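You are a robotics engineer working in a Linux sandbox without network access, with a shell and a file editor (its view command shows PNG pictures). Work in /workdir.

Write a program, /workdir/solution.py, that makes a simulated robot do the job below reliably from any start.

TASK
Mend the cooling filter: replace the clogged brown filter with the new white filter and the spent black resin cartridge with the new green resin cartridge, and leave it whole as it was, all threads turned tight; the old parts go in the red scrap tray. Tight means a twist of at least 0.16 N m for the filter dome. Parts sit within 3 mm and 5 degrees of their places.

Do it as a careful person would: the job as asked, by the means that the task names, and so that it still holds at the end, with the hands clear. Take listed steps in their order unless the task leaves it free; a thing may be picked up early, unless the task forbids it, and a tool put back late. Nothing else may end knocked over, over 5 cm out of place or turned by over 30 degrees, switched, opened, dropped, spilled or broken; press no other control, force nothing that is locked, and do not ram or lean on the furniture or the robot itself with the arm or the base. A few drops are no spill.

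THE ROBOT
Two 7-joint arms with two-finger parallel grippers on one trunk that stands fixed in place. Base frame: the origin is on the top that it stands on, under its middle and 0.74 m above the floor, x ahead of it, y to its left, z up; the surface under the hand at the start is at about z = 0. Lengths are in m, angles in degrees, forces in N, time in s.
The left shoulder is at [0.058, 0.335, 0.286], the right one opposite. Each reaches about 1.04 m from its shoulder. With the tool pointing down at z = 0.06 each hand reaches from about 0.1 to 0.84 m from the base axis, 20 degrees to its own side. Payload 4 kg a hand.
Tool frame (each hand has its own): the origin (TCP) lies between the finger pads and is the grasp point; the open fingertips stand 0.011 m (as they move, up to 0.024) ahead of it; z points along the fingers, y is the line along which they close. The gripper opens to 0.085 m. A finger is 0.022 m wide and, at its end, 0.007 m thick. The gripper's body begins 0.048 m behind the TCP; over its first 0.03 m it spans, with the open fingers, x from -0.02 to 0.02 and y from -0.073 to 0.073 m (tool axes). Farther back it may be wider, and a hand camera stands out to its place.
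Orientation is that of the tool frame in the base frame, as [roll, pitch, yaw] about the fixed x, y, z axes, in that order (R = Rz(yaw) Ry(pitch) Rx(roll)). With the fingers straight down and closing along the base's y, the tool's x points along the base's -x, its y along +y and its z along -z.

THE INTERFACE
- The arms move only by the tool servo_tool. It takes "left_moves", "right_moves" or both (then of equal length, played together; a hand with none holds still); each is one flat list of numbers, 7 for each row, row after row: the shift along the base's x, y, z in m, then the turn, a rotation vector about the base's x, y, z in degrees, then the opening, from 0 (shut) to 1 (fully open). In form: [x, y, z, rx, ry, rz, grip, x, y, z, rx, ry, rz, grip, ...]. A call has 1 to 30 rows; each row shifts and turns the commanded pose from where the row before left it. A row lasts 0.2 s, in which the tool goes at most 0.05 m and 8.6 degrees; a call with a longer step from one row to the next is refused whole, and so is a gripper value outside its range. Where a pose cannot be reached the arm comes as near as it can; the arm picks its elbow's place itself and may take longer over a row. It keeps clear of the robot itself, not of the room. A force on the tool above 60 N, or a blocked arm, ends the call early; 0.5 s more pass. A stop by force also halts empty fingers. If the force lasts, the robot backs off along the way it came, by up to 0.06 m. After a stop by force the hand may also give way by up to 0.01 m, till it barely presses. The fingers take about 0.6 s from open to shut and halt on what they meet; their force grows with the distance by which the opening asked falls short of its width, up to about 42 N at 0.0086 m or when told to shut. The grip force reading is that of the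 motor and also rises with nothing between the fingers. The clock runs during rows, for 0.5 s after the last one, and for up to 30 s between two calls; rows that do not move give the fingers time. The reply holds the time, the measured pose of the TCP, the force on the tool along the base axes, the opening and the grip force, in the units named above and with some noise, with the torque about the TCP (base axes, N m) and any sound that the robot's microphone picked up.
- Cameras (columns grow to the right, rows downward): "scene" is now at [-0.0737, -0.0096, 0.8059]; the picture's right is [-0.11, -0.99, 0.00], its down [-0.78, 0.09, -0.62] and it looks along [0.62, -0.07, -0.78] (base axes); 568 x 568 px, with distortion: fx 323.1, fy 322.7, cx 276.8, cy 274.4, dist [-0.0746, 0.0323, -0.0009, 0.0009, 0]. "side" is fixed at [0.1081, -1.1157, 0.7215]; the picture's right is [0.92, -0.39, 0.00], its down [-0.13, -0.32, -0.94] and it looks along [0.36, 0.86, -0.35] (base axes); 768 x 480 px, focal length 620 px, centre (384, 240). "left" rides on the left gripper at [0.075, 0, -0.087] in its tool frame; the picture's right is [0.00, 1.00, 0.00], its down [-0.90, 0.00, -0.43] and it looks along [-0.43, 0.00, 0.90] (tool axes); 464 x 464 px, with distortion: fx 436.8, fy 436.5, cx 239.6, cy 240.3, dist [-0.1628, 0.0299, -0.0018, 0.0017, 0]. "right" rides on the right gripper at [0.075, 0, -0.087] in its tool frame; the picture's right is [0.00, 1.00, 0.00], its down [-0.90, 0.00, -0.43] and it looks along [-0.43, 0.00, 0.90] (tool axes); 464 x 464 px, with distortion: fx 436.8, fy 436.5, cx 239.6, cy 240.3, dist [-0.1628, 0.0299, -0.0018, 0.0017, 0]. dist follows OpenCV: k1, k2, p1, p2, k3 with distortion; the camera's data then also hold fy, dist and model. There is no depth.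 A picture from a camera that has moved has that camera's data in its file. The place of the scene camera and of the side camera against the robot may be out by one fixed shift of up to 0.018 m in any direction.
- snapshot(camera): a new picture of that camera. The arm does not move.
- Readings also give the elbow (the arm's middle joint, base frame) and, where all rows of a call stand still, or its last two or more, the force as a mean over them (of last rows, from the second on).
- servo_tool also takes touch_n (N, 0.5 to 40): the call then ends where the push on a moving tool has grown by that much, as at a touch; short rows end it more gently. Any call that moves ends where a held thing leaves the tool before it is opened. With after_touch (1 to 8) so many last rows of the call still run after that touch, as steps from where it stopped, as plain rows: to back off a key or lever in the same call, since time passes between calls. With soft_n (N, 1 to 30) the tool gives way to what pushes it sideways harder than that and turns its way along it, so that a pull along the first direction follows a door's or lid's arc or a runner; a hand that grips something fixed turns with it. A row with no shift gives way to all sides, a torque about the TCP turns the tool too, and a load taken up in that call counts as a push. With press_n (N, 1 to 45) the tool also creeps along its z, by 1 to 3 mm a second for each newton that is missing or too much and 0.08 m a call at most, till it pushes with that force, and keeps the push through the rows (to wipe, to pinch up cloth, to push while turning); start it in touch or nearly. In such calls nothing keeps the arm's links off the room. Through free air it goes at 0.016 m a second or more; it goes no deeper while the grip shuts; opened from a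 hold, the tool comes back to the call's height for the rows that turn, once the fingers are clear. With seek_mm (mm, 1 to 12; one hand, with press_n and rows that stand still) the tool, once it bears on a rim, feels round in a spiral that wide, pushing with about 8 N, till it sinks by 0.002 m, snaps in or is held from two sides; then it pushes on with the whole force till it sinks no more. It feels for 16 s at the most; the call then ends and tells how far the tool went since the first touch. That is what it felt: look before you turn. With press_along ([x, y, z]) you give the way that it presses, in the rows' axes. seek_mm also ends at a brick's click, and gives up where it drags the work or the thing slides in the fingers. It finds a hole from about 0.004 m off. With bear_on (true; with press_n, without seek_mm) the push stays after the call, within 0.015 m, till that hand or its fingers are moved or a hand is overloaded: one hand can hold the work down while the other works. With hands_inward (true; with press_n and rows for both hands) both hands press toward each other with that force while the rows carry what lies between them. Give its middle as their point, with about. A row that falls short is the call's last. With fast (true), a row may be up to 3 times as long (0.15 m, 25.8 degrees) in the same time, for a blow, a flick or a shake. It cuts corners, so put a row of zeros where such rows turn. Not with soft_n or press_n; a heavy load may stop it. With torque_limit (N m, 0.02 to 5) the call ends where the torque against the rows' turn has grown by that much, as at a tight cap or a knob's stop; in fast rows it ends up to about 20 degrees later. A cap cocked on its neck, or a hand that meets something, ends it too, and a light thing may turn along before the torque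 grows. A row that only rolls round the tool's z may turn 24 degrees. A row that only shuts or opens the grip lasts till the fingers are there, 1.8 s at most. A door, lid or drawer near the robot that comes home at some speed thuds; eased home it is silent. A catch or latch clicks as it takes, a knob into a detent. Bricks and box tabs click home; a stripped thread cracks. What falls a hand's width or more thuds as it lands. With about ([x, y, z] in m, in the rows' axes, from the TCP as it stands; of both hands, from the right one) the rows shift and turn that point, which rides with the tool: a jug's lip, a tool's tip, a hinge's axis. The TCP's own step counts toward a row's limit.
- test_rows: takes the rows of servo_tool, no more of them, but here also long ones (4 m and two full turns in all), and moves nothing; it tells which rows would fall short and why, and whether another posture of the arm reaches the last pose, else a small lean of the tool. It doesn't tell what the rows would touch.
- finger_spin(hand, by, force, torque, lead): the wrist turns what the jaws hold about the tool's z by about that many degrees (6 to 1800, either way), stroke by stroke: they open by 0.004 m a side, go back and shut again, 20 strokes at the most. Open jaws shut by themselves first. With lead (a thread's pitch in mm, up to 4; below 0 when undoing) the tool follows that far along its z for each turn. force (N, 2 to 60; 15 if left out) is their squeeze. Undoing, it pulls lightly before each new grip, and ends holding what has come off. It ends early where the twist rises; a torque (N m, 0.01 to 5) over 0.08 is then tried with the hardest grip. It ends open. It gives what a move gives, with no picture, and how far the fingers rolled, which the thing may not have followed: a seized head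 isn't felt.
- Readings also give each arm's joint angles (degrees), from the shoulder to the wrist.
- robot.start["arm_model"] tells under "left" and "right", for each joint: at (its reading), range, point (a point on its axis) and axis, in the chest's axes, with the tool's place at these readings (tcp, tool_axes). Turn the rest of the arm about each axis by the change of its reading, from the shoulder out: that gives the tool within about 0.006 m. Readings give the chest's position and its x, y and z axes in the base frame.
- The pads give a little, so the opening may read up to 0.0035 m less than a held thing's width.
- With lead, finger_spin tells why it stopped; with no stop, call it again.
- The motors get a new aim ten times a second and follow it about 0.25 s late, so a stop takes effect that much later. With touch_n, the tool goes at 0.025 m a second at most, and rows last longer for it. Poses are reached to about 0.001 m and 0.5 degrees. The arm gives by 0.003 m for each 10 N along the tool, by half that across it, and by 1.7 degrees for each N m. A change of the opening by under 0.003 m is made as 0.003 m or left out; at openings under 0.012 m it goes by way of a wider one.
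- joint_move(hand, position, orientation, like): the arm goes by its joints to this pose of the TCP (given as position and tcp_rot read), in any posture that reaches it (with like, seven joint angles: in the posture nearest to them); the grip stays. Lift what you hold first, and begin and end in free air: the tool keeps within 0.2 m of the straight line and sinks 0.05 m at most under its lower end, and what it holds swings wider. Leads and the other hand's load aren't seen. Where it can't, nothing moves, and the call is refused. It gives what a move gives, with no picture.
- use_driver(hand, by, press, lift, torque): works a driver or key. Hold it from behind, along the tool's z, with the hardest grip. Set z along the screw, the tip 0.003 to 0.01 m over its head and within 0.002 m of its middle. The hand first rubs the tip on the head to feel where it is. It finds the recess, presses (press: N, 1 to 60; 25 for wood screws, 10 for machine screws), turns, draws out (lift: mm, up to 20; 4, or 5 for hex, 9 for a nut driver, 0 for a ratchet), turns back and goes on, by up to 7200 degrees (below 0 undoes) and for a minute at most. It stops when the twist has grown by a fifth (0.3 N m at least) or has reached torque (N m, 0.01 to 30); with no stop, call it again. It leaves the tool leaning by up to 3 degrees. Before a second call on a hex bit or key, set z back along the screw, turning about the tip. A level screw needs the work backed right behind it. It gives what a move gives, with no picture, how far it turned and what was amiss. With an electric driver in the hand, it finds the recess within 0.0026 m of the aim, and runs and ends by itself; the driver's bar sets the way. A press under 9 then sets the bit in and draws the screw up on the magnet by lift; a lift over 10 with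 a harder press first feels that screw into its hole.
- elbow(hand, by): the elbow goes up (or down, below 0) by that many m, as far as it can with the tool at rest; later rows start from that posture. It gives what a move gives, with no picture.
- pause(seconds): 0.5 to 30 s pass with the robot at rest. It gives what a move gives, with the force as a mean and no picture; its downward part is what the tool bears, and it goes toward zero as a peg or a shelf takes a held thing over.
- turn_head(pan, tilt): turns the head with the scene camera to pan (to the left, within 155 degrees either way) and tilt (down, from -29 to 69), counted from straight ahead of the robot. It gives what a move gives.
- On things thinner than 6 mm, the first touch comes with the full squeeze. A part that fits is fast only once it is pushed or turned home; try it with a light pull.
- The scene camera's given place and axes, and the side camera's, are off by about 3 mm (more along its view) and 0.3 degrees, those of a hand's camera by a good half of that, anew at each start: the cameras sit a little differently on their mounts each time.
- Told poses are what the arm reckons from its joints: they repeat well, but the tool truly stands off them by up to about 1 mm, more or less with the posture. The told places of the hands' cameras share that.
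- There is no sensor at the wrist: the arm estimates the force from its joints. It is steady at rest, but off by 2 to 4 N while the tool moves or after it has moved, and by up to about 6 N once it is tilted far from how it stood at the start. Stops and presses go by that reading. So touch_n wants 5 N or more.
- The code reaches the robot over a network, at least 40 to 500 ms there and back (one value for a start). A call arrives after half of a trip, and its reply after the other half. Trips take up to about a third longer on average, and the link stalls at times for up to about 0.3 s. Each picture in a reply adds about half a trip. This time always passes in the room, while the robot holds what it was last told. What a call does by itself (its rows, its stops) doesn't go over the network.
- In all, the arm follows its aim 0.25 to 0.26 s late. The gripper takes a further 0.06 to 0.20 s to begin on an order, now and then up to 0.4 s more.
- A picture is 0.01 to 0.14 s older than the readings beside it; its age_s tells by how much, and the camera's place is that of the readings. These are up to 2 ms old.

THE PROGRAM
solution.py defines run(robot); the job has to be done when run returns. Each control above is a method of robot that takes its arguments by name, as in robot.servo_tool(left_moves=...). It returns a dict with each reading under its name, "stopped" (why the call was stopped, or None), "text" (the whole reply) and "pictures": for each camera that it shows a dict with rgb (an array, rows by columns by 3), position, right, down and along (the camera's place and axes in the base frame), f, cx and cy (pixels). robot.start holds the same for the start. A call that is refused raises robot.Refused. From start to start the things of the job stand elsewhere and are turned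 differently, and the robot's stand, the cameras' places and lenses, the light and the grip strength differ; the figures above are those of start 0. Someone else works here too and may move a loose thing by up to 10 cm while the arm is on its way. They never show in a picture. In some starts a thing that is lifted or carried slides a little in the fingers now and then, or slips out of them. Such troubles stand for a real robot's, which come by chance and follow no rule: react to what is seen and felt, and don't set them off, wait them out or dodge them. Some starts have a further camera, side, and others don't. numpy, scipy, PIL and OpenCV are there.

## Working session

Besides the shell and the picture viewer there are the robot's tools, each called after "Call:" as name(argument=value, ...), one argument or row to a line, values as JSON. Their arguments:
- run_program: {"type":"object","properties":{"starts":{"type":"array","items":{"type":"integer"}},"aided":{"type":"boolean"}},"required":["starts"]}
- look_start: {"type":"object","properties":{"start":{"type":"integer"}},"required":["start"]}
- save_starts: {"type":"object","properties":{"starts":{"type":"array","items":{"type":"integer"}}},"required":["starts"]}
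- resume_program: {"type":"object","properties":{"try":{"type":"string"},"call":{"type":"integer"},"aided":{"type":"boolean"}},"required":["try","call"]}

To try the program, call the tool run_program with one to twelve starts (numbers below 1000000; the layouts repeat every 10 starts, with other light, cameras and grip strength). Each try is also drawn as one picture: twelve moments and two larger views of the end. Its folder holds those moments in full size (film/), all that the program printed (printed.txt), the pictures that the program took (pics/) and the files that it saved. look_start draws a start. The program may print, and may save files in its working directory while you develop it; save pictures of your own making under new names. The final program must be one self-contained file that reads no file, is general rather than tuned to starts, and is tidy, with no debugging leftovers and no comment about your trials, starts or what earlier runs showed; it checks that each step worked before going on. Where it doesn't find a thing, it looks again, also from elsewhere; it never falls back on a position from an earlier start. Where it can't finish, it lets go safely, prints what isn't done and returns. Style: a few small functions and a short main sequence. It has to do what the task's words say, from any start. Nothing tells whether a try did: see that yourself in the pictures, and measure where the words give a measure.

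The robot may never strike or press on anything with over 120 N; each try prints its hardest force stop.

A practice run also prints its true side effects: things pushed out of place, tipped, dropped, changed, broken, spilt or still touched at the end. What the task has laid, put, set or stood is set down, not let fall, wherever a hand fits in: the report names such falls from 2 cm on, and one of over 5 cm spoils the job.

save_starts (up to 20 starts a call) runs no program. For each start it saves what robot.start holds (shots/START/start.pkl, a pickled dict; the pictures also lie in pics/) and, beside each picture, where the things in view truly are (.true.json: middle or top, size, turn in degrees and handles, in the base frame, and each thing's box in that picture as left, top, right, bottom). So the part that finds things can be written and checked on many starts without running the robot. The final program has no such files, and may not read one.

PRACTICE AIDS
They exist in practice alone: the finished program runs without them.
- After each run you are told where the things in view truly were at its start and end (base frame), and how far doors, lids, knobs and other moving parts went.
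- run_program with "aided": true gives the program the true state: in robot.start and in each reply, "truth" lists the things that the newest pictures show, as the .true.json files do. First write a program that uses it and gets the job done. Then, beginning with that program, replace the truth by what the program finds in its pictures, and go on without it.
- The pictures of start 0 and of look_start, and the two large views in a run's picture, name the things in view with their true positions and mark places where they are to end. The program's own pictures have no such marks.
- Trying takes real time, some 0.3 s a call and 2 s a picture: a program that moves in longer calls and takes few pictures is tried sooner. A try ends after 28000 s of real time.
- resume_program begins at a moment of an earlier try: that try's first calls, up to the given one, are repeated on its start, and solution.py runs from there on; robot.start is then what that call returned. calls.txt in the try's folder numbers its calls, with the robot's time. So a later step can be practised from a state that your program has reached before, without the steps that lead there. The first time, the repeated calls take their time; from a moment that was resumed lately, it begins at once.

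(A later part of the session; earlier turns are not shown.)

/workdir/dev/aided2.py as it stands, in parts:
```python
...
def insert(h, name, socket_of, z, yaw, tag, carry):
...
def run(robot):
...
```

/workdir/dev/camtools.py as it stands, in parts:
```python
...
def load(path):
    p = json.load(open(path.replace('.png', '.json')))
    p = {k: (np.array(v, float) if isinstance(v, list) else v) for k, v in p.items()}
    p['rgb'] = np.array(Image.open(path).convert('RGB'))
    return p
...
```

```bash
cd /workdir; echo == 6; grep -A16 "seated dome" runs/017_start6/trace.txt | head -22 | sed -e 's/ q \[.*//' | cut -c1-170; for s in 10 26; do echo == $s; grep "bar\|press\|tug" runs/017_start$s/trace.txt | sed -e 's/ q \[.*//' | cut -c1-170; done; echo == 8; tail -8 runs/017_start8/trace.txt | cut -c1-200;  echo == 9; tail -6 runs/017_start9/trace.txt | cut -c1-200
```

```text
== 6
 451.5 r seated dome [ 0.4905 -0.0869  0.1653] [-179.7, 0.1, 141.0] o 0.0399 F [1.  0.8 3. ] Tz 0.06
   held dome domeon_seated t=451.5 offset [ 0.0004 -0.0001  0.0613] tilt 0 dyaw -156 open 0.0399 centre [0.49, -0.087, 0.104]
   ! right 458.2 ['stopped in row 3 (right hand): the torque grew by the amount asked; the commanded pose is now the measured one']
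 458.2 r EARLY 30.703141693138292 [ 0.4895 -0.0859  0.1652] [179.4, -0.3, 114.3] o 0.0399 F [ 1.7 -0.7  2.4] Tz -0.08
   ! right 465.7 ['stopped in row 22 (right hand): the torque grew by the amount asked; the commanded pose is now the measured on']
 465.7 r tightA False 72.2 [ 0.4905 -0.0857  0.1647] [179.4, -0.6, 72.8] o 0.0399 F [ 0.5 -0.7  2.4] Tz 0.19
 472.4 r tightB True 99.2 [ 0.4911 -0.0862  0.1646] [179.5, -0.6, 46.0] o 0.0399 F [ 1.7 -1.6  1.5] Tz 0.01
 480.4 r tightA True 159.2 [ 0.4916 -0.0873  0.164 ] [179.6, -0.7, -13.9] o 0.0399 F [4.2 0.1 1.4] Tz -0.1
 489.1 r tightA True 219.2 [ 0.4905 -0.0884  0.1634] [179.9, -0.3, -74.3] o 0.0399 F [ 2.3 -3.4  1. ] Tz -0.02
 504.3 r tightA True 279.2 [ 0.4905 -0.0863  0.1644] [-179.7, -0.2, 85.0] o 0.0399 F [ 0.4 -0.2  0.5] Tz -0.02
 514.6 r tightA True 339.2 [ 0.491  -0.0867  0.1639] [-179.7, -0.2, 24.9] o 0.0399 F [ 0.4 -3.1  2.3] Tz -0.01
 523.4 r tightA True 399.2 [ 0.4908 -0.0874  0.1634] [-179.7, -0.3, -34.9] o 0.0399 F [ 0.7 -2.2  2.5] Tz 0.0
 538.7 r tightA True 459.2 [ 0.4906 -0.0864  0.165 ] [-179.4, 0.1, 85.1] o 0.0399 F [ 0.5 -1.6  1.7] Tz 0.03
 546.2 r tightA True 519.2 [ 0.4907 -0.0868  0.1642] [-179.5, 0.2, 25.0] o 0.0399 F [-0.7 -3.6  0.8] Tz -0.02
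 555.4 r tightA True 579.2 [ 0.4904 -0.0873  0.1637] [-179.5, 0.0, -35.0] o 0.0399 F [ 0.3 -7.   1. ] Tz 0.03
   ! right 566.0 ['stopped in row 7 (right hand): the torque grew by the amount asked; the commanded pose is now the measured one']
 566.0 r tightA False 590.6 [ 0.4901 -0.087   0.165 ] [-179.5, -0.1, 133.6] o 0.0399 F [-1.5 -0.1  0.8] Tz 0.15
--
 612.7 l seated dome [0.4774 0.032  0.1648] [179.9, 0.0, -129.0] o 0.0395 F [-0.3 -1.   2.6] Tz 0.0
   held dome domeon_seated t=612.7 offset [0.0003 0.0002 0.0608] tilt 0 dyaw -96 open 0.0395 centre [0.477, 0.032, 0.104]
   ! left 672.7 ['stopped in row 13 (left hand): the torque grew by the amount asked; the commanded pose is now the measured one']
 672.7 l tightA False 1049.5 [0.477  0.0327 0.1558] [-179.6, -0.2, -44.5] o 0.0395 F [ 0.7 -1.3  1.9] Tz 0.05
== 10
   held bar bar_gripped t=77.9 offset [-0.0001 -0.      0.0184] tilt 0 dyaw 90 open 0.0241 centre [0.478, -0.05, 0.148]
  80.1 l press [0.4552 0.0108 0.0865] [-179.8, -70.6, -84.7] o 0.0493 F [ 0.7  2.6 19.3] Tz 0.43
   held bar bar_pulled t=85.5 offset [-0.0009 -0.0002  0.0181] tilt 0 dyaw 90 open 0.0241 centre [0.479, -0.05, 0.159]
   held bar bar_lifted t=87.2 offset [-0.0004  0.0005  0.0183] tilt 0 dyaw 90 open 0.0241 centre [0.478, -0.05, 0.211]
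   held bar barpark_carried t=102.7 offset [-0.0011 -0.0004  0.0175] tilt 0 dyaw 90 open 0.0241 centre [0.335, -0.38, 0.212]
   held bar barpark_low t=105.2 offset [-0.0007 -0.0007  0.0179] tilt 0 dyaw 94 open 0.0241 centre [0.335, -0.38, 0.047]
 109.8 r down bar [ 0.3341 -0.3802  0.0346] [-179.9, 0.1, 180.0] o 0.0241 F [ 0.6  1.5 -0.3] Tz -0.14
   held bar barback_gripped t=688.8 offset [ 0.0002 -0.0003  0.0178] tilt 0 dyaw 94 open 0.0241 centre [0.335, -0.38, 0.017]
   held bar barback_lifted t=693.2 offset [0.0011 0.0004 0.0175] tilt 0 dyaw 94 open 0.0241 centre [0.335, -0.38, 0.222]
   held bar barback_beside t=697.5 offset [0.0006 0.0004 0.0176] tilt 0 dyaw 97 open 0.0238 centre [0.518, -0.033, 0.222]
   held bar barback_over t=700.9 offset [0.0008 0.0004 0.0175] tilt 0 dyaw 97 open 0.0238 centre [0.477, -0.05, 0.182]
 704.8 r bar touch [ 0.4777 -0.0493  0.1864] [-179.9, 0.0, -158.2] o 0.0238 F [-0.1 -0.7 -0.5] Tz -0.09
   held bar barback_touch t=704.8 offset [0.0005 0.0006 0.0184] tilt 0 dyaw 97 open 0.0238 centre [0.477, -0.049, 0.168]
 707.3 r press 15 [ 0.4778 -0.0491  0.1864] [-179.9, 0.1, -158.3] o 0.0238 F [-3.  -4.1 15.7] Tz -0.12
 709.3 r press 25 [ 0.4779 -0.049   0.1863] [-179.8, 0.3, -158.4] o 0.0238 F [-4.8 -6.2 24.4] Tz -0.17
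 711.3 r press 30 [ 0.478  -0.0489  0.1856] [-179.9, 0.5, -158.5] o 0.0238 F [-5.7 -5.4 28.9] Tz -0.22
 713.3 r press 35 [ 0.478  -0.0489  0.1856] [-179.9, 0.5, -158.5] o 0.0238 F [-7.  -6.7 34.8] Tz -0.22
 715.3 r press 40 [ 0.478  -0.0489  0.1856] [-179.9, 0.5, -158.5] o 0.0238 F [-7.5 -7.7 38.7] Tz -0.21
 717.3 r press 45 [ 0.478  -0.0489  0.1855] [-179.9, 0.5, -158.5] o 0.0238 F [-8.5 -8.8 44.1] Tz -0.2
 719.3 r press 45 [ 0.478  -0.0488  0.1855] [-179.9, 0.5, -158.5] o 0.0238 F [-8.5 -8.7 44.1] Tz -0.18
   held bar barback_pressed t=722.1 offset [ 0.0005 -0.0004  0.0176] tilt 1 dyaw 97 open 0.0238 centre [0.478, -0.05, 0.168]
 724.8 r tug [ 0.478  -0.0495  0.191 ] [-179.9, 0.0, -158.2] o 0.0238 F [-0.3  0.5 -1.4] Tz -0.14
== 26
   held bar bar_gripped t=66.4 offset [-0.0005  0.0001  0.0173] tilt 0 dyaw 90 open 0.024 centre [0.484, -0.027, 0.148]
  68.1 l press [0.478  0.0398 0.0875] [179.9, -70.0, -85.0] o 0.0509 F [ 2.8  0.2 19.9] Tz 0.21
   held bar bar_pulled t=72.8 offset [-0.0002  0.0003  0.0171] tilt 0 dyaw 90 open 0.024 centre [0.484, -0.027, 0.16]
   held bar bar_lifted t=74.0 offset [-0.0012  0.0006  0.0174] tilt 0 dyaw 90 open 0.024 centre [0.484, -0.027, 0.212]
   held bar barpark_carried t=88.9 offset [-0.0004 -0.0005  0.0175] tilt 1 dyaw 90 open 0.024 centre [0.336, -0.381, 0.212]
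   held bar barpark_low t=90.8 offset [-0.0004 -0.0001  0.0171] tilt 1 dyaw 90 open 0.024 centre [0.335, -0.38, 0.048]
  94.6 r down bar [ 0.3356 -0.3798  0.0342] [-179.9, -0.2, -179.9] o 0.024 F [-0.2  1.  -0.4] Tz -0.13
   held bar barback_gripped t=585.7 offset [-0.0012 -0.0001  0.0177] tilt 0 dyaw 90 open 0.024 centre [0.336, -0.38, 0.017]
   held bar barback_lifted t=588.4 offset [-0.0013  0.0003  0.0176] tilt 0 dyaw 95 open 0.024 centre [0.336, -0.38, 0.222]
   held bar barback_beside t=591.5 offset [-0.0013  0.0004  0.0172] tilt 0 dyaw 94 open 0.024 centre [0.53, -0.022, 0.222]
   held bar barback_over t=594.0 offset [-0.0008  0.0007  0.0181] tilt 0 dyaw 94 open 0.024 centre [0.484, -0.026, 0.181]
 597.3 r bar touch [ 0.4828 -0.0271  0.1862] [-179.9, 0.0, -174.3] o 0.024 F [-1.3 -0.1  0.4] Tz 0.1
   held bar barback_touch t=597.3 offset [-0.0012  0.      0.0182] tilt 0 dyaw 95 open 0.024 centre [0.484, -0.027, 0.168]
 599.2 r press 15 [ 0.4829 -0.0268  0.1862] [-179.9, 0.2, -174.3] o 0.024 F [-4.4 -3.4 16.6] Tz 0.09
 601.0 r press 25 [ 0.4832 -0.0268  0.1861] [179.8, 0.4, -174.2] o 0.024 F [-5.7 -5.5 24.4] Tz 0.01
 602.8 r press 30 [ 0.4834 -0.0265  0.1852] [179.8, 0.5, -174.0] o 0.024 F [-6.2 -6.6 28.7] Tz -0.08
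 604.5 r press 35 [ 0.4834 -0.0264  0.1851] [179.9, 0.5, -174.1] o 0.024 F [-7.8 -8.2 35.4] Tz -0.08
 606.3 r press 40 [ 0.4834 -0.0264  0.1851] [-180.0, 0.5, -174.1] o 0.024 F [-8.2 -8.9 38.8] Tz -0.07
 608.1 r press 45 [ 0.4834 -0.0263  0.1851] [-180.0, 0.6, -174.1] o 0.024 F [-9.4 -9.8 44. ] Tz -0.09
 609.9 r press 45 [ 0.4834 -0.0263  0.1851] [-180.0, 0.6, -174.1] o 0.024 F [ -9.5 -10.1  44.2] Tz -0.14
   held bar barback_pressed t=612.5 offset [-0.0004  0.0004  0.0171] tilt 0 dyaw 95 open 0.024 centre [0.484, -0.026, 0.168]
 614.7 r tug [ 0.4834 -0.0268  0.1911] [179.8, 0.1, -174.0] o 0.024 F [ 0.6 -0.4 -1.3] Tz -0.28
== 8
   ! left 374.7 ['stopped in row 3 (left hand): the force on the tool changed by as much as was asked; the commanded pose now li']
 374.7 l down black [0.5366 0.1695 0.0842] [-179.9, 0.3, -134.6] o 0.0372 F [1.3 0.4 1.1] Tz 0.0 q [ -2  46 -35  92  31  52  91]
   stands ([0.536, 0.169, 0.047], 0)
   held green new_gripped t=394.8 offset [-0.0007  0.0005  0.0378] tilt 0 dyaw 135 open 0.0372 centre [0.532, -0.303, 0.047]
   ! right 396.3 ['stopped in row 2 (right hand): the held thing left the tool; the commanded pose is now the measured one']
   held green new_lifted t=398.5 offset [-0.0003 -0.0006  0.2019] tilt 0 dyaw 136 open 0.0 centre [0.531, -0.303, 0.047]
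FAILED lost green
[('cooling filter block', [0.452, -0.096, 0.074], 0), ('new white filter', [0.453, -0.156, 0.081], 0), ('new green resin cartridge', [0.531, -0.303, 0.047], 0), ('filter dome', [0.334, -0.231, 0.057],
== 9
   dome: [0.519, -0.036, 0.095] -133.0
   held bar barback_gripped t=723.8 offset [0.0001 0.0002 0.0177] tilt 0 dyaw 90 open 0.024 centre [0.335, -0.381, 0.017]
   ! right 725.9 ['stopped in row 2 (right hand): the held thing left the tool; the commanded pose is now the measured one']
   held bar barback_lifted t=727.7 offset [ 0.0003 -0.0009  0.2228] tilt 0 dyaw 91 open 0.0 centre [0.335, -0.382, 0.017]
FAILED lost bar
[('cooling filter block', [0.492, -0.09, 0.074], 0), ('new white filter', [0.453, -0.135, 0.081], 0), ('new green resin cartridge', [0.52, -0.035, 0.081], 0), ('filter dome', [0.453, -0.135, 0.095], 0
```

```bash
cd /workdir && python3 - <<'E'
import glob,re,numpy as np
for f in sorted(glob.glob('runs/01[67]_*/trace.txt')):
    last=None; ev=[]
    for l in open(f):
        m=re.match(r'\s+held (\w+) (\w+) t=([\d.]+) offset \[(.*?)\] tilt (\S+) dyaw (\S+) open (\S+)',l)
        if not m: continue
        name,tag,t,off,tilt,dy,op=m.groups(); off=np.array(off.split(),float); tilt=float(tilt); dy=float(dy)
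        if last and last[0]==name and not tag.endswith(('gripped','_off')):
            d=off-last[2]; dd=(dy-last[4]+180)%360-180
            if np.abs(d).max()>0.002 or abs(tilt-last[3])>=2 or abs(dd)>=2: ev.append(f'{name}:{last[1]}->{tag} d={np.round(d*1000,1)} tilt={tilt} dyaw={dd} open {last[5]}->{op}')
        last=(name,tag,off,tilt,dy,op)
    print(f.split('/')[1]); [print('    ',e) for e in ev]
E
grep -h "tight[AB]" runs/017*/trace.txt | awk '{print $2,$3,$4,$5}' | paste - - | head -40
```

```text
016_start2
016_start3
     bar:bar_gripped->bar_pulled d=[ 0.5 -0.6 -0.6] tilt=2.0 dyaw=0.0 open 0.024->0.024
016_start4
     brown:old_lifted->tray d=[ 0.4 -0.6 -0.1] tilt=0.0 dyaw=5.0 open 0.0374->0.0366
     black:old_lifted->tray d=[-0.6 -0.3 -0.2] tilt=0.0 dyaw=-5.0 open 0.0374->0.0366
016_start5
017_start10
     bar:barpark_carried->barpark_low d=[ 0.4 -0.3  0.4] tilt=0.0 dyaw=4.0 open 0.0241->0.0241
     dome:domepark_carried->domepark_low d=[-0.1 -0.2  5.5] tilt=0.0 dyaw=-3.0 open 0.0396->0.0392
     dome:parked_gripped->domeon_lifted d=[-0.6  0.1  2.9] tilt=0.0 dyaw=0.0 open 0.0392->0.0392
     dome:domeon_lifted->domeon_beside d=[-0.5 -0.2  6.7] tilt=1.0 dyaw=0.0 open 0.0392->0.0392
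     bar:barback_lifted->barback_beside d=[-0.5  0.   0.1] tilt=0.0 dyaw=3.0 open 0.0241->0.0238
017_start1000
017_start11
017_start13
017_start148
017_start259
017_start26
     green:new_over->new_near d=[0.  0.3 1. ] tilt=0.0 dyaw=-4.0 open 0.0372->0.0372
     dome:domeon_lifted->domeon_beside d=[0.3 0.1 0.7] tilt=0.0 dyaw=-4.0 open 0.0401->0.0396
     bar:barback_gripped->barback_lifted d=[-0.1  0.4 -0.1] tilt=0.0 dyaw=5.0 open 0.024->0.024
017_start37
017_start6
017_start7
017_start8
     bar:bar_lifted->barpark_carried d=[ 0.   0.9 -0.7] tilt=1.0 dyaw=-2.0 open 0.0241->0.0241
     dome:dome_lifted->domepark_carried d=[-0.9 -0.4  0.8] tilt=0.0 dyaw=-5.0 open 0.04->0.0396
     brown:scrap_carried->scrap_low d=[ 0.7 -0.6  0.2] tilt=0.0 dyaw=6.0 open 0.0372->0.0368
     green:new_gripped->new_lifted d=[  0.4  -1.1 164.1] tilt=0.0 dyaw=1.0 open 0.0372->0.0
017_start9
     dome:domepark_carried->domepark_low d=[0.2 0.4 2.9] tilt=0.0 dyaw=4.0 open 0.0396->0.0391
     brown:old_lifted->tray d=[-0.6  0.   0.5] tilt=0.0 dyaw=4.0 open 0.0372->0.0367
     white:new_lifted->new_beside d=[0.3 0.5 0.4] tilt=0.0 dyaw=-7.0 open 0.0372->0.0367
     dome:domeon_lifted->domeon_beside d=[ 0.3 -0.7 -0.6] tilt=0.0 dyaw=-4.0 open 0.0401->0.0396
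     dome:domeon_near->domeon_seated d=[0.3 0.  0.7] tilt=0.0 dyaw=-2.0 open 0.0396->0.0396
     bar:barback_gripped->barback_lifted d=[ 2.000e-01 -1.100e+00  2.051e+02] tilt=0.0 dyaw=1.0 open 0.024->0.0
r tightA False 1069.8	r tightB False 1076.6
l tightA False 1074.3	l tightB False 1079.8
r tightA False 1071.4	r tightB False 1077.7
l tightA False 1080.4	l tightB False 1080.4
r tightA False 1072.3	r tightB False 1074.2
l tightA False 1068.6	l tightB False 1080.1
r tightA False 1061.4	r tightB False 1079.3
l tightA False 1066.9	l tightB False 1081.1
r tightA False 1055.6	r tightB False 1076.5
l tightA False 1064.4	l tightB False 1078.9
r tightA False 1071.0	r tightB False 1081.4
l tightA False 1060.7	l tightB False 1069.5
r tightA False 1071.7	r tightB False 1077.6
l tightA False 1068.6	l tightB False 1077.3
r tightA False 1065.2	r tightB False 1070.4
l tightA False 1076.5	l tightB False 1079.4
r tightA False 72.2	r tightB True 99.2
r tightA True 159.2	r tightA True 219.2
r tightA True 279.2	r tightA True 339.2
r tightA True 399.2	r tightA True 459.2
r tightA True 519.2	r tightA True 579.2
r tightA False 590.6	r tightB True 617.6
l tightA False 1049.5	l tightB True 1076.5
l tightA False 1082.3	l tightB False 1083.1
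r tightA False 1062.2	r tightB False 1070.2
l tightA False 1067.8	l tightB False 1073.2
r tightA False 1080.9	r tightB False 1081.0
l tightA False 1070.5	l tightB False 1081.4
```

```bash
cd /workdir && cat > dev/data.py <<'E'
import json, glob, os, re, numpy as np
from PIL import Image, ImageDraw
import sys; sys.path.insert(0, '/workdir/dev')
from camtools import load
def entries(run):
    L = json.load(open(f'{run}/log.json'))
    P = [p for p in sorted(glob.glob(f'{run}/pics/*.png')) if not os.path.basename(p).startswith('000') and ('left' in p or 'right' in p)]
    assert len(P) == len(L), (run, len(P), len(L))
    for e, p in zip(L, P): e['path'] = p; e['run'] = run.split('/')[-1]
    return L
RUNS = sorted(glob.glob('/workdir/runs/01[67]_*'))
def find(tag, runs=None, k=None):
    out = []
    for r in runs or RUNS:
        es = [e for e in entries(r) if re.fullmatch(tag, e['tag'])]
        out += es if k is None else es[k:k + 1]
    return out
def sheet(ims, labels, out, cols=4, scale=1.0):
    ims = [Image.fromarray(m) if isinstance(m, np.ndarray) else m for m in ims]
    ims = [m.resize((int(m.width * scale), int(m.height * scale)), Image.LANCZOS) for m in ims]
    w = max(m.width for m in ims); h = max(m.height for m in ims)
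    W = Image.new('RGB', (w * min(cols, len(ims)), h * ((len(ims) + cols - 1) // cols)))
    for i, m in enumerate(ims):
        m = m.convert('RGB'); d = ImageDraw.Draw(m); d.rectangle((0, 0, 6 * len(labels[i]) + 4, 12), fill=(0, 0, 0)); d.text((2, 0), labels[i], fill=(255, 255, 255))
        W.paste(m, (w * (i % cols), h * (i // cols)))
    W.save(out)
def show(es, out, cols=4, scale=1.0):
    sheet([Image.open(e['path']) for e in es], [e['run'][4:] + ' ' + e['tag'] for e in es], out, cols, scale)
E
python3 - <<'E'
import sys; sys.path.insert(0,'/workdir/dev')
from data import *
es=entries('/workdir/runs/017_start10'); print(len(es)); print([e['tag'] for e in es])
show(es[:30],'tmp/a.png',6,0.68); show(es[30:60],'tmp/b.png',6,0.68); show(es[60:],'tmp/c.png',6,0.68)
E
```

```text
98
['survey', 'survey', 'survey', 'calib', 'calib', 'calib', 'calib', 'calib', 'calib', 'calib', 'calib', 'calib', 'calib', 'hold0', 'hold1', 'bar_reach0', 'bar_reach1', 'bar_gripped', 'bar_pulled', 'bar_lifted', 'barpark_carried', 'barpark_low', 'barpark_left', 'dome_reach0', 'dome_reach1', 'dome_off', 'dome_lifted', 'domepark_carried', 'domepark_low', 'domepark_left', 'dome_reach0', 'dome_reach1', 'dome_off', 'dome_lifted', 'domepark_carried', 'domepark_low', 'domepark_left', 'old_reach0', 'old_reach1', 'old_gripped', 'old_lifted', 'tray', 'scrap_carried', 'scrap_low', 'scrap_left', 'new_reach0', 'new_reach1', 'new_gripped', 'new_lifted', 'new_beside', 'new_over', 'new_near', 'new_seated', 'new_left', 'old_reach0', 'old_reach1', 'old_gripped', 'old_lifted', 'tray', 'scrap_carried', 'scrap_low', 'scrap_left', 'new_reach0', 'new_reach1', 'new_gripped', 'new_lifted', 'new_beside', 'new_over', 'new_near', 'new_seated', 'new_left', 'parked_reach0', 'parked_reach1', 'parked_gripped', 'domeon_lifted',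 'domeon_beside', 'domeon_over', 'domeon_near', 'domeon_seated', 'dome_done', 'parked_reach0', 'parked_reach1', 'parked_gripped', 'domeon_lifted', 'domeon_beside', 'domeon_over', 'domeon_near', 'domeon_seated', 'dome_done', 'barback_reach0', 'barback_reach1', 'barback_gripped', 'barback_lifted', 'barback_beside', 'barback_over', 'barback_touch', 'barback_pressed', 'end']
```

View /workdir/tmp/a.png

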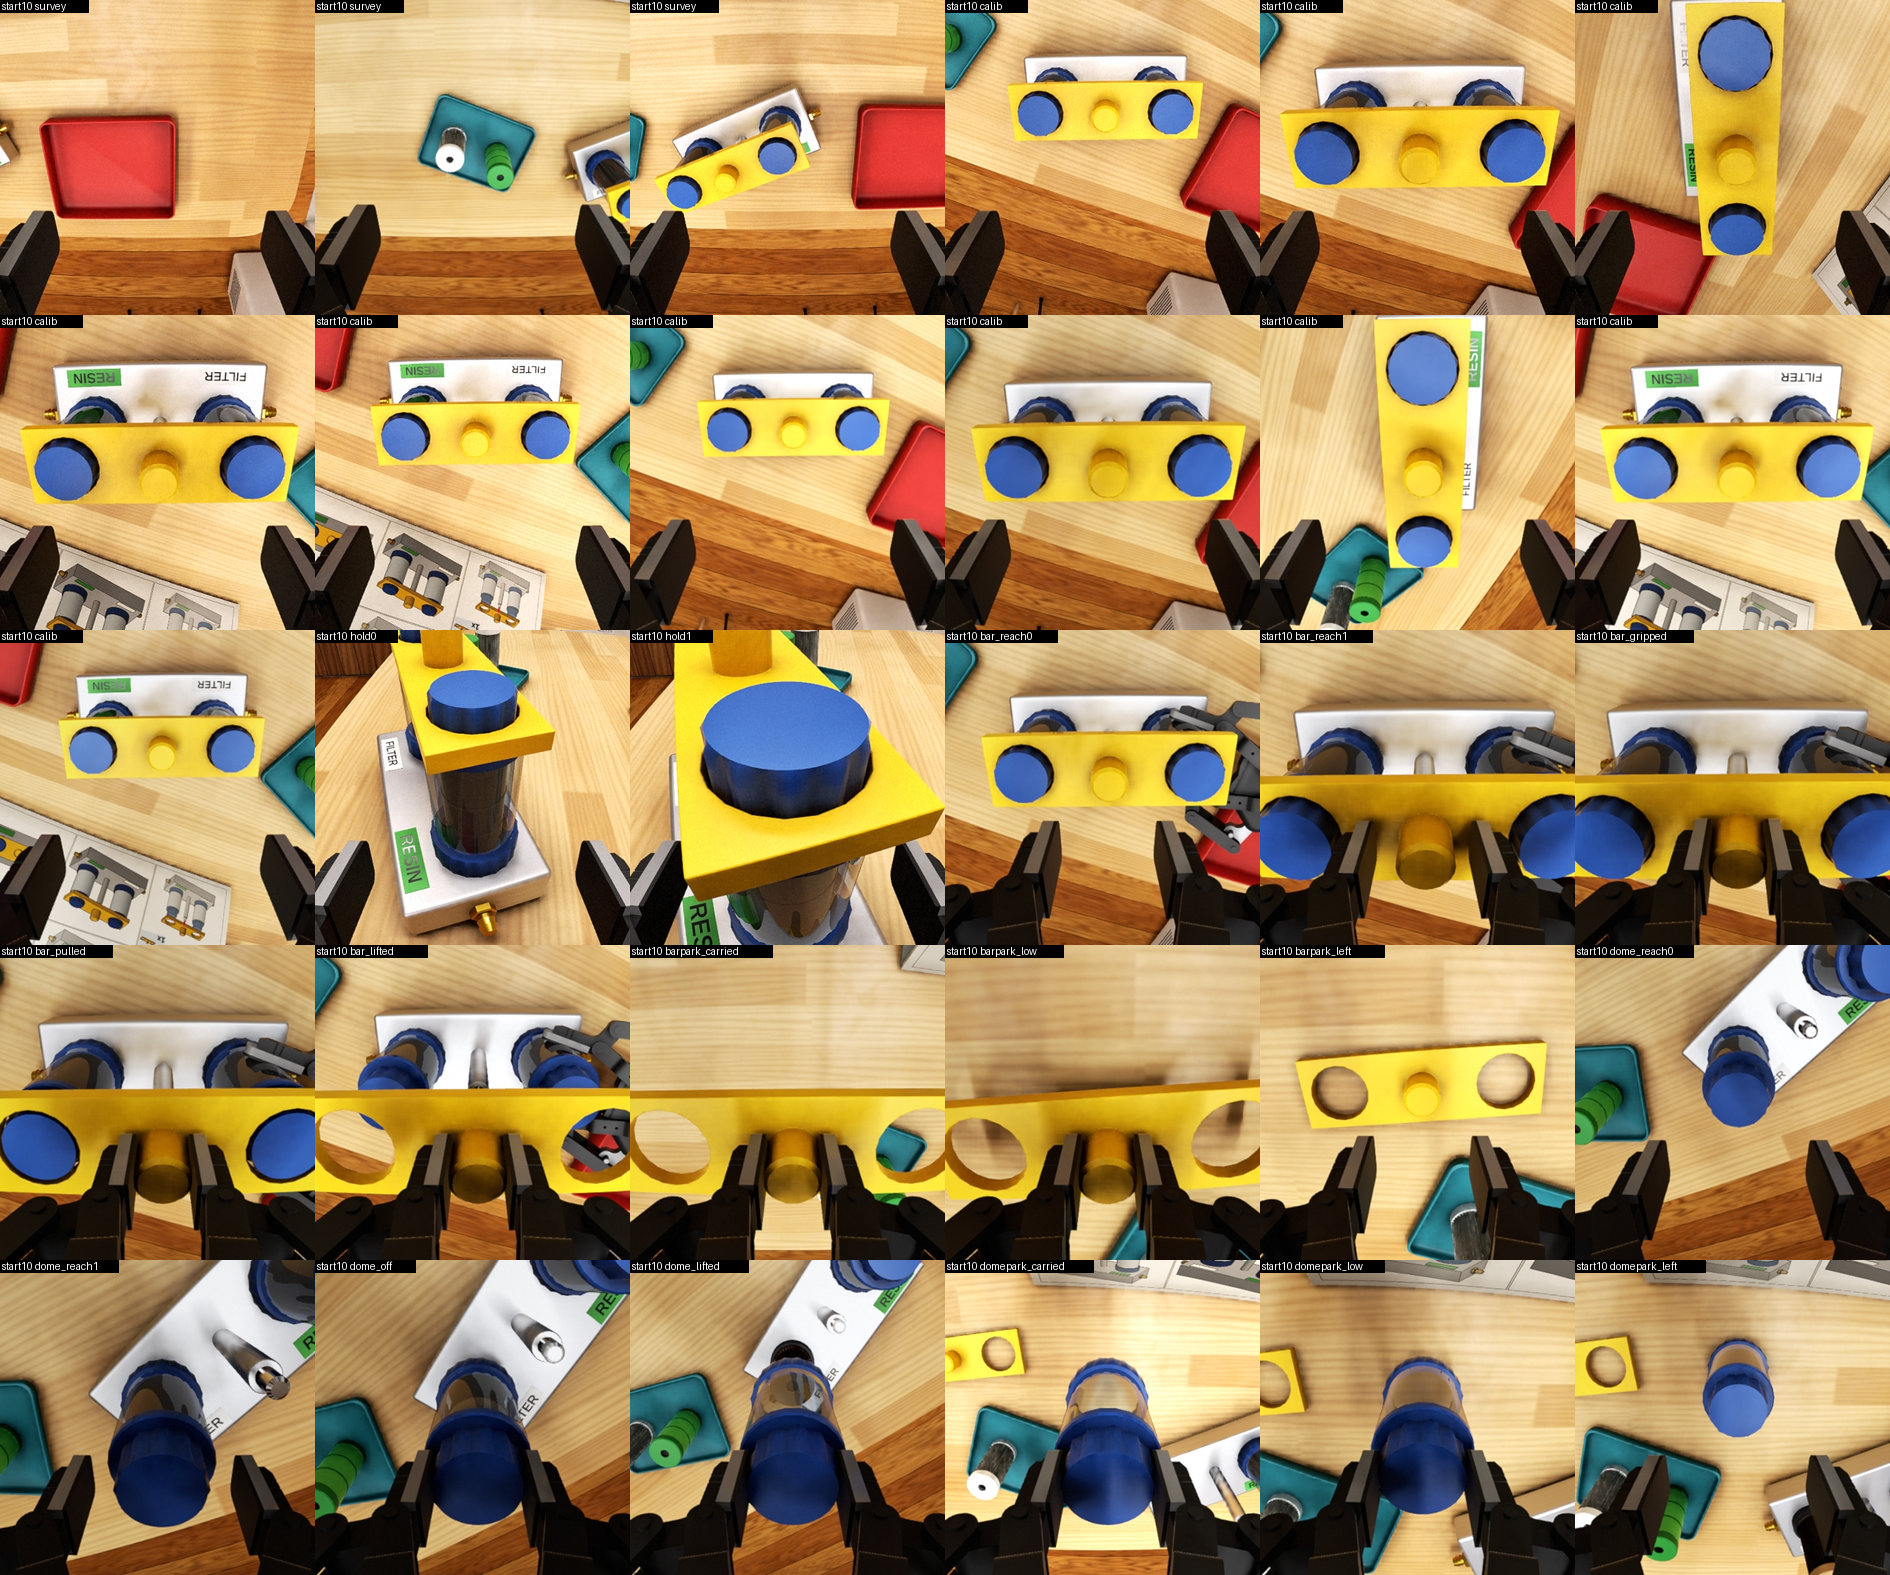

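View /workdir/tmp/b.png

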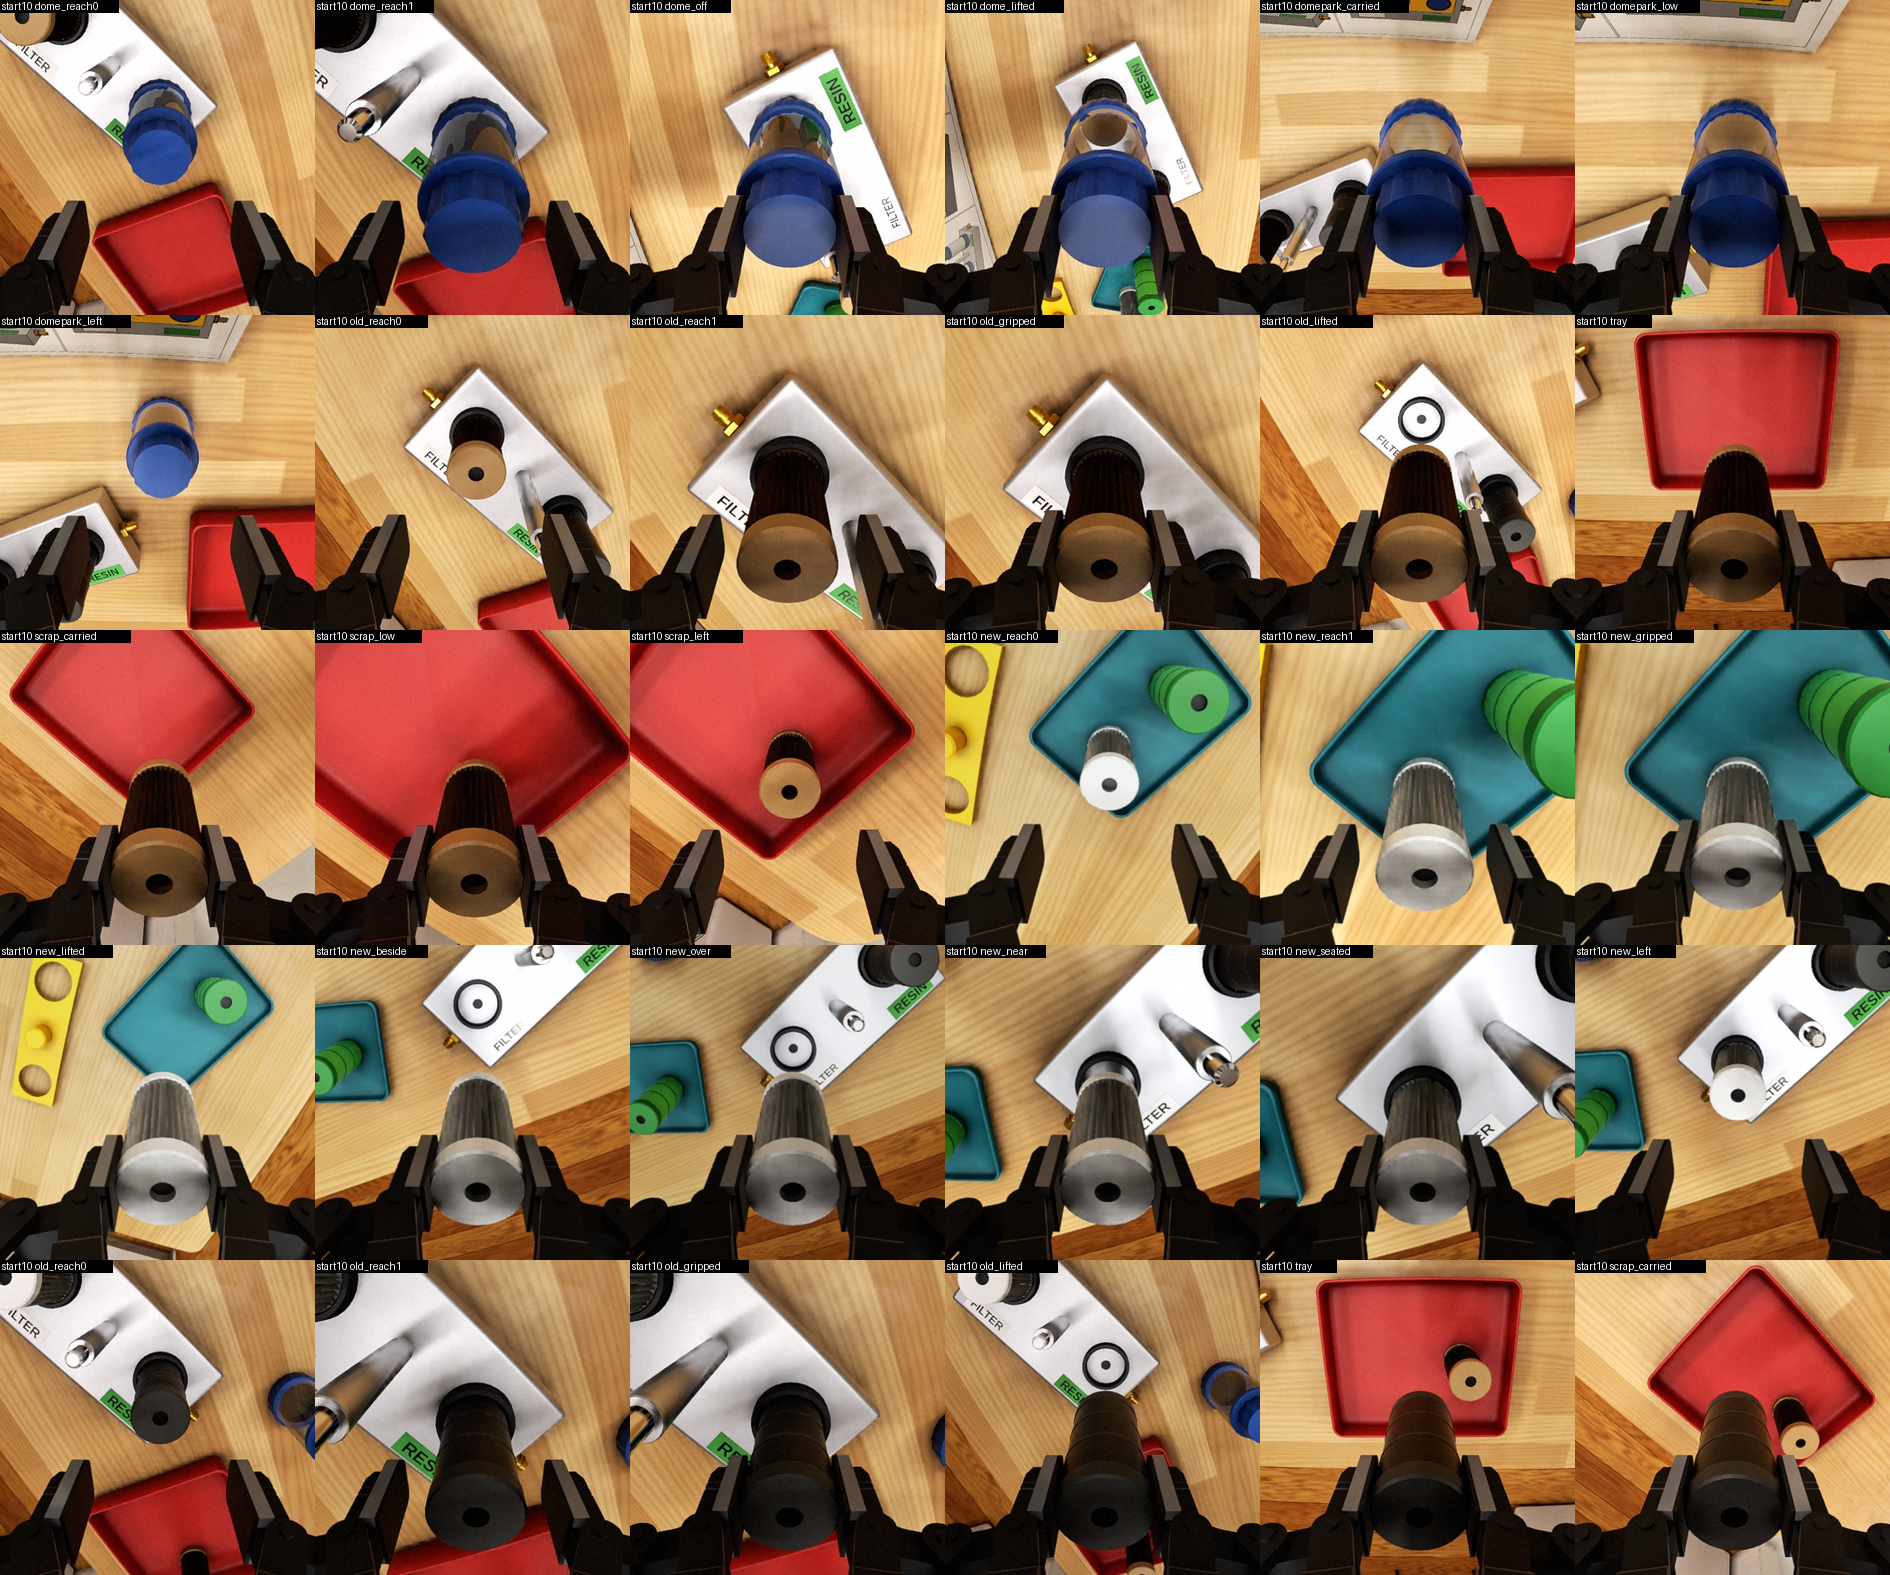

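View /workdir/tmp/c.png

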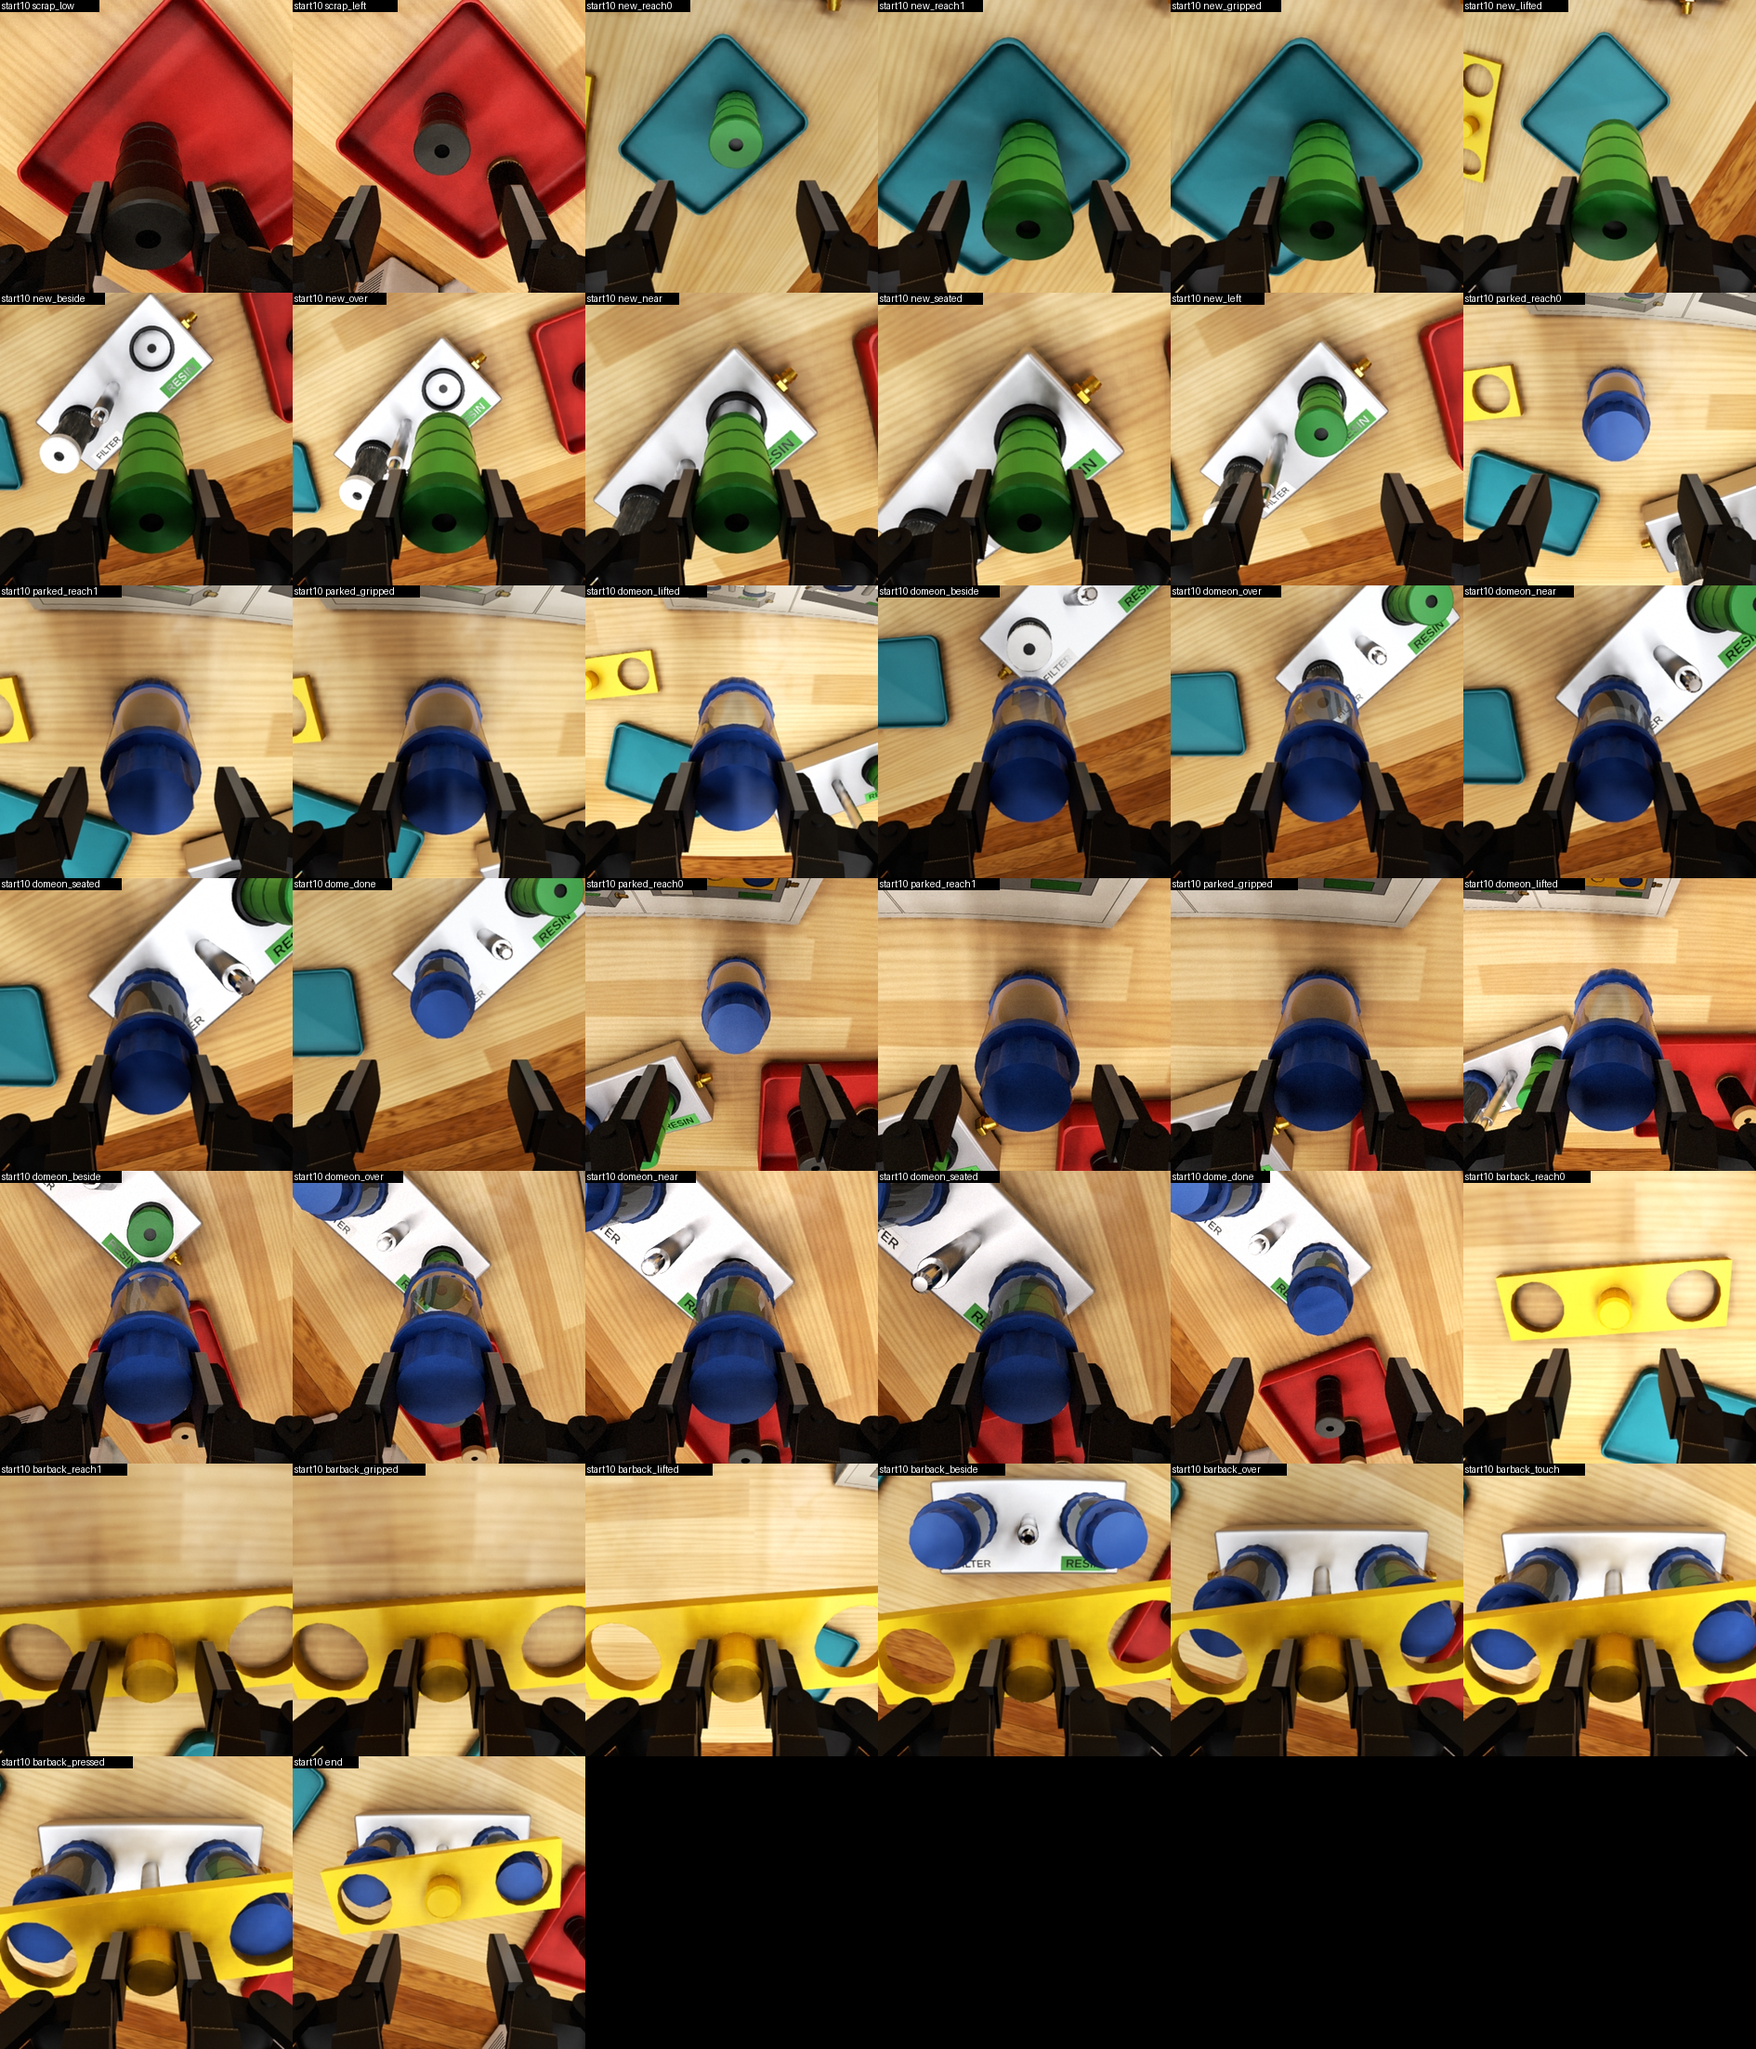

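```bash
cd /workdir && cat runs/017_start10/pics/002_left.json; echo; python3 - <<'E'
import sys; sys.path.insert(0,'/workdir/dev')
from data import *
show(find('survey',k=1)+find('barback_reach0'),'tmp/a.png',7,0.58)
E
```

```text
{"position": [0.3054, 0.2998, 0.4378], "right": [0.0002, 1.0, -0.0002], "down": [0.9034, -0.0001, 0.4287], "along": [0.4287, -0.0003, -0.9034], "f": 436.8, "cx": 239.6, "cy": 240.3, "fy": 436.5, "dist": [-0.1628, 0.0299, -0.0018, 0.0017, 0], "model": "radial", "age_s": 0.056}
```

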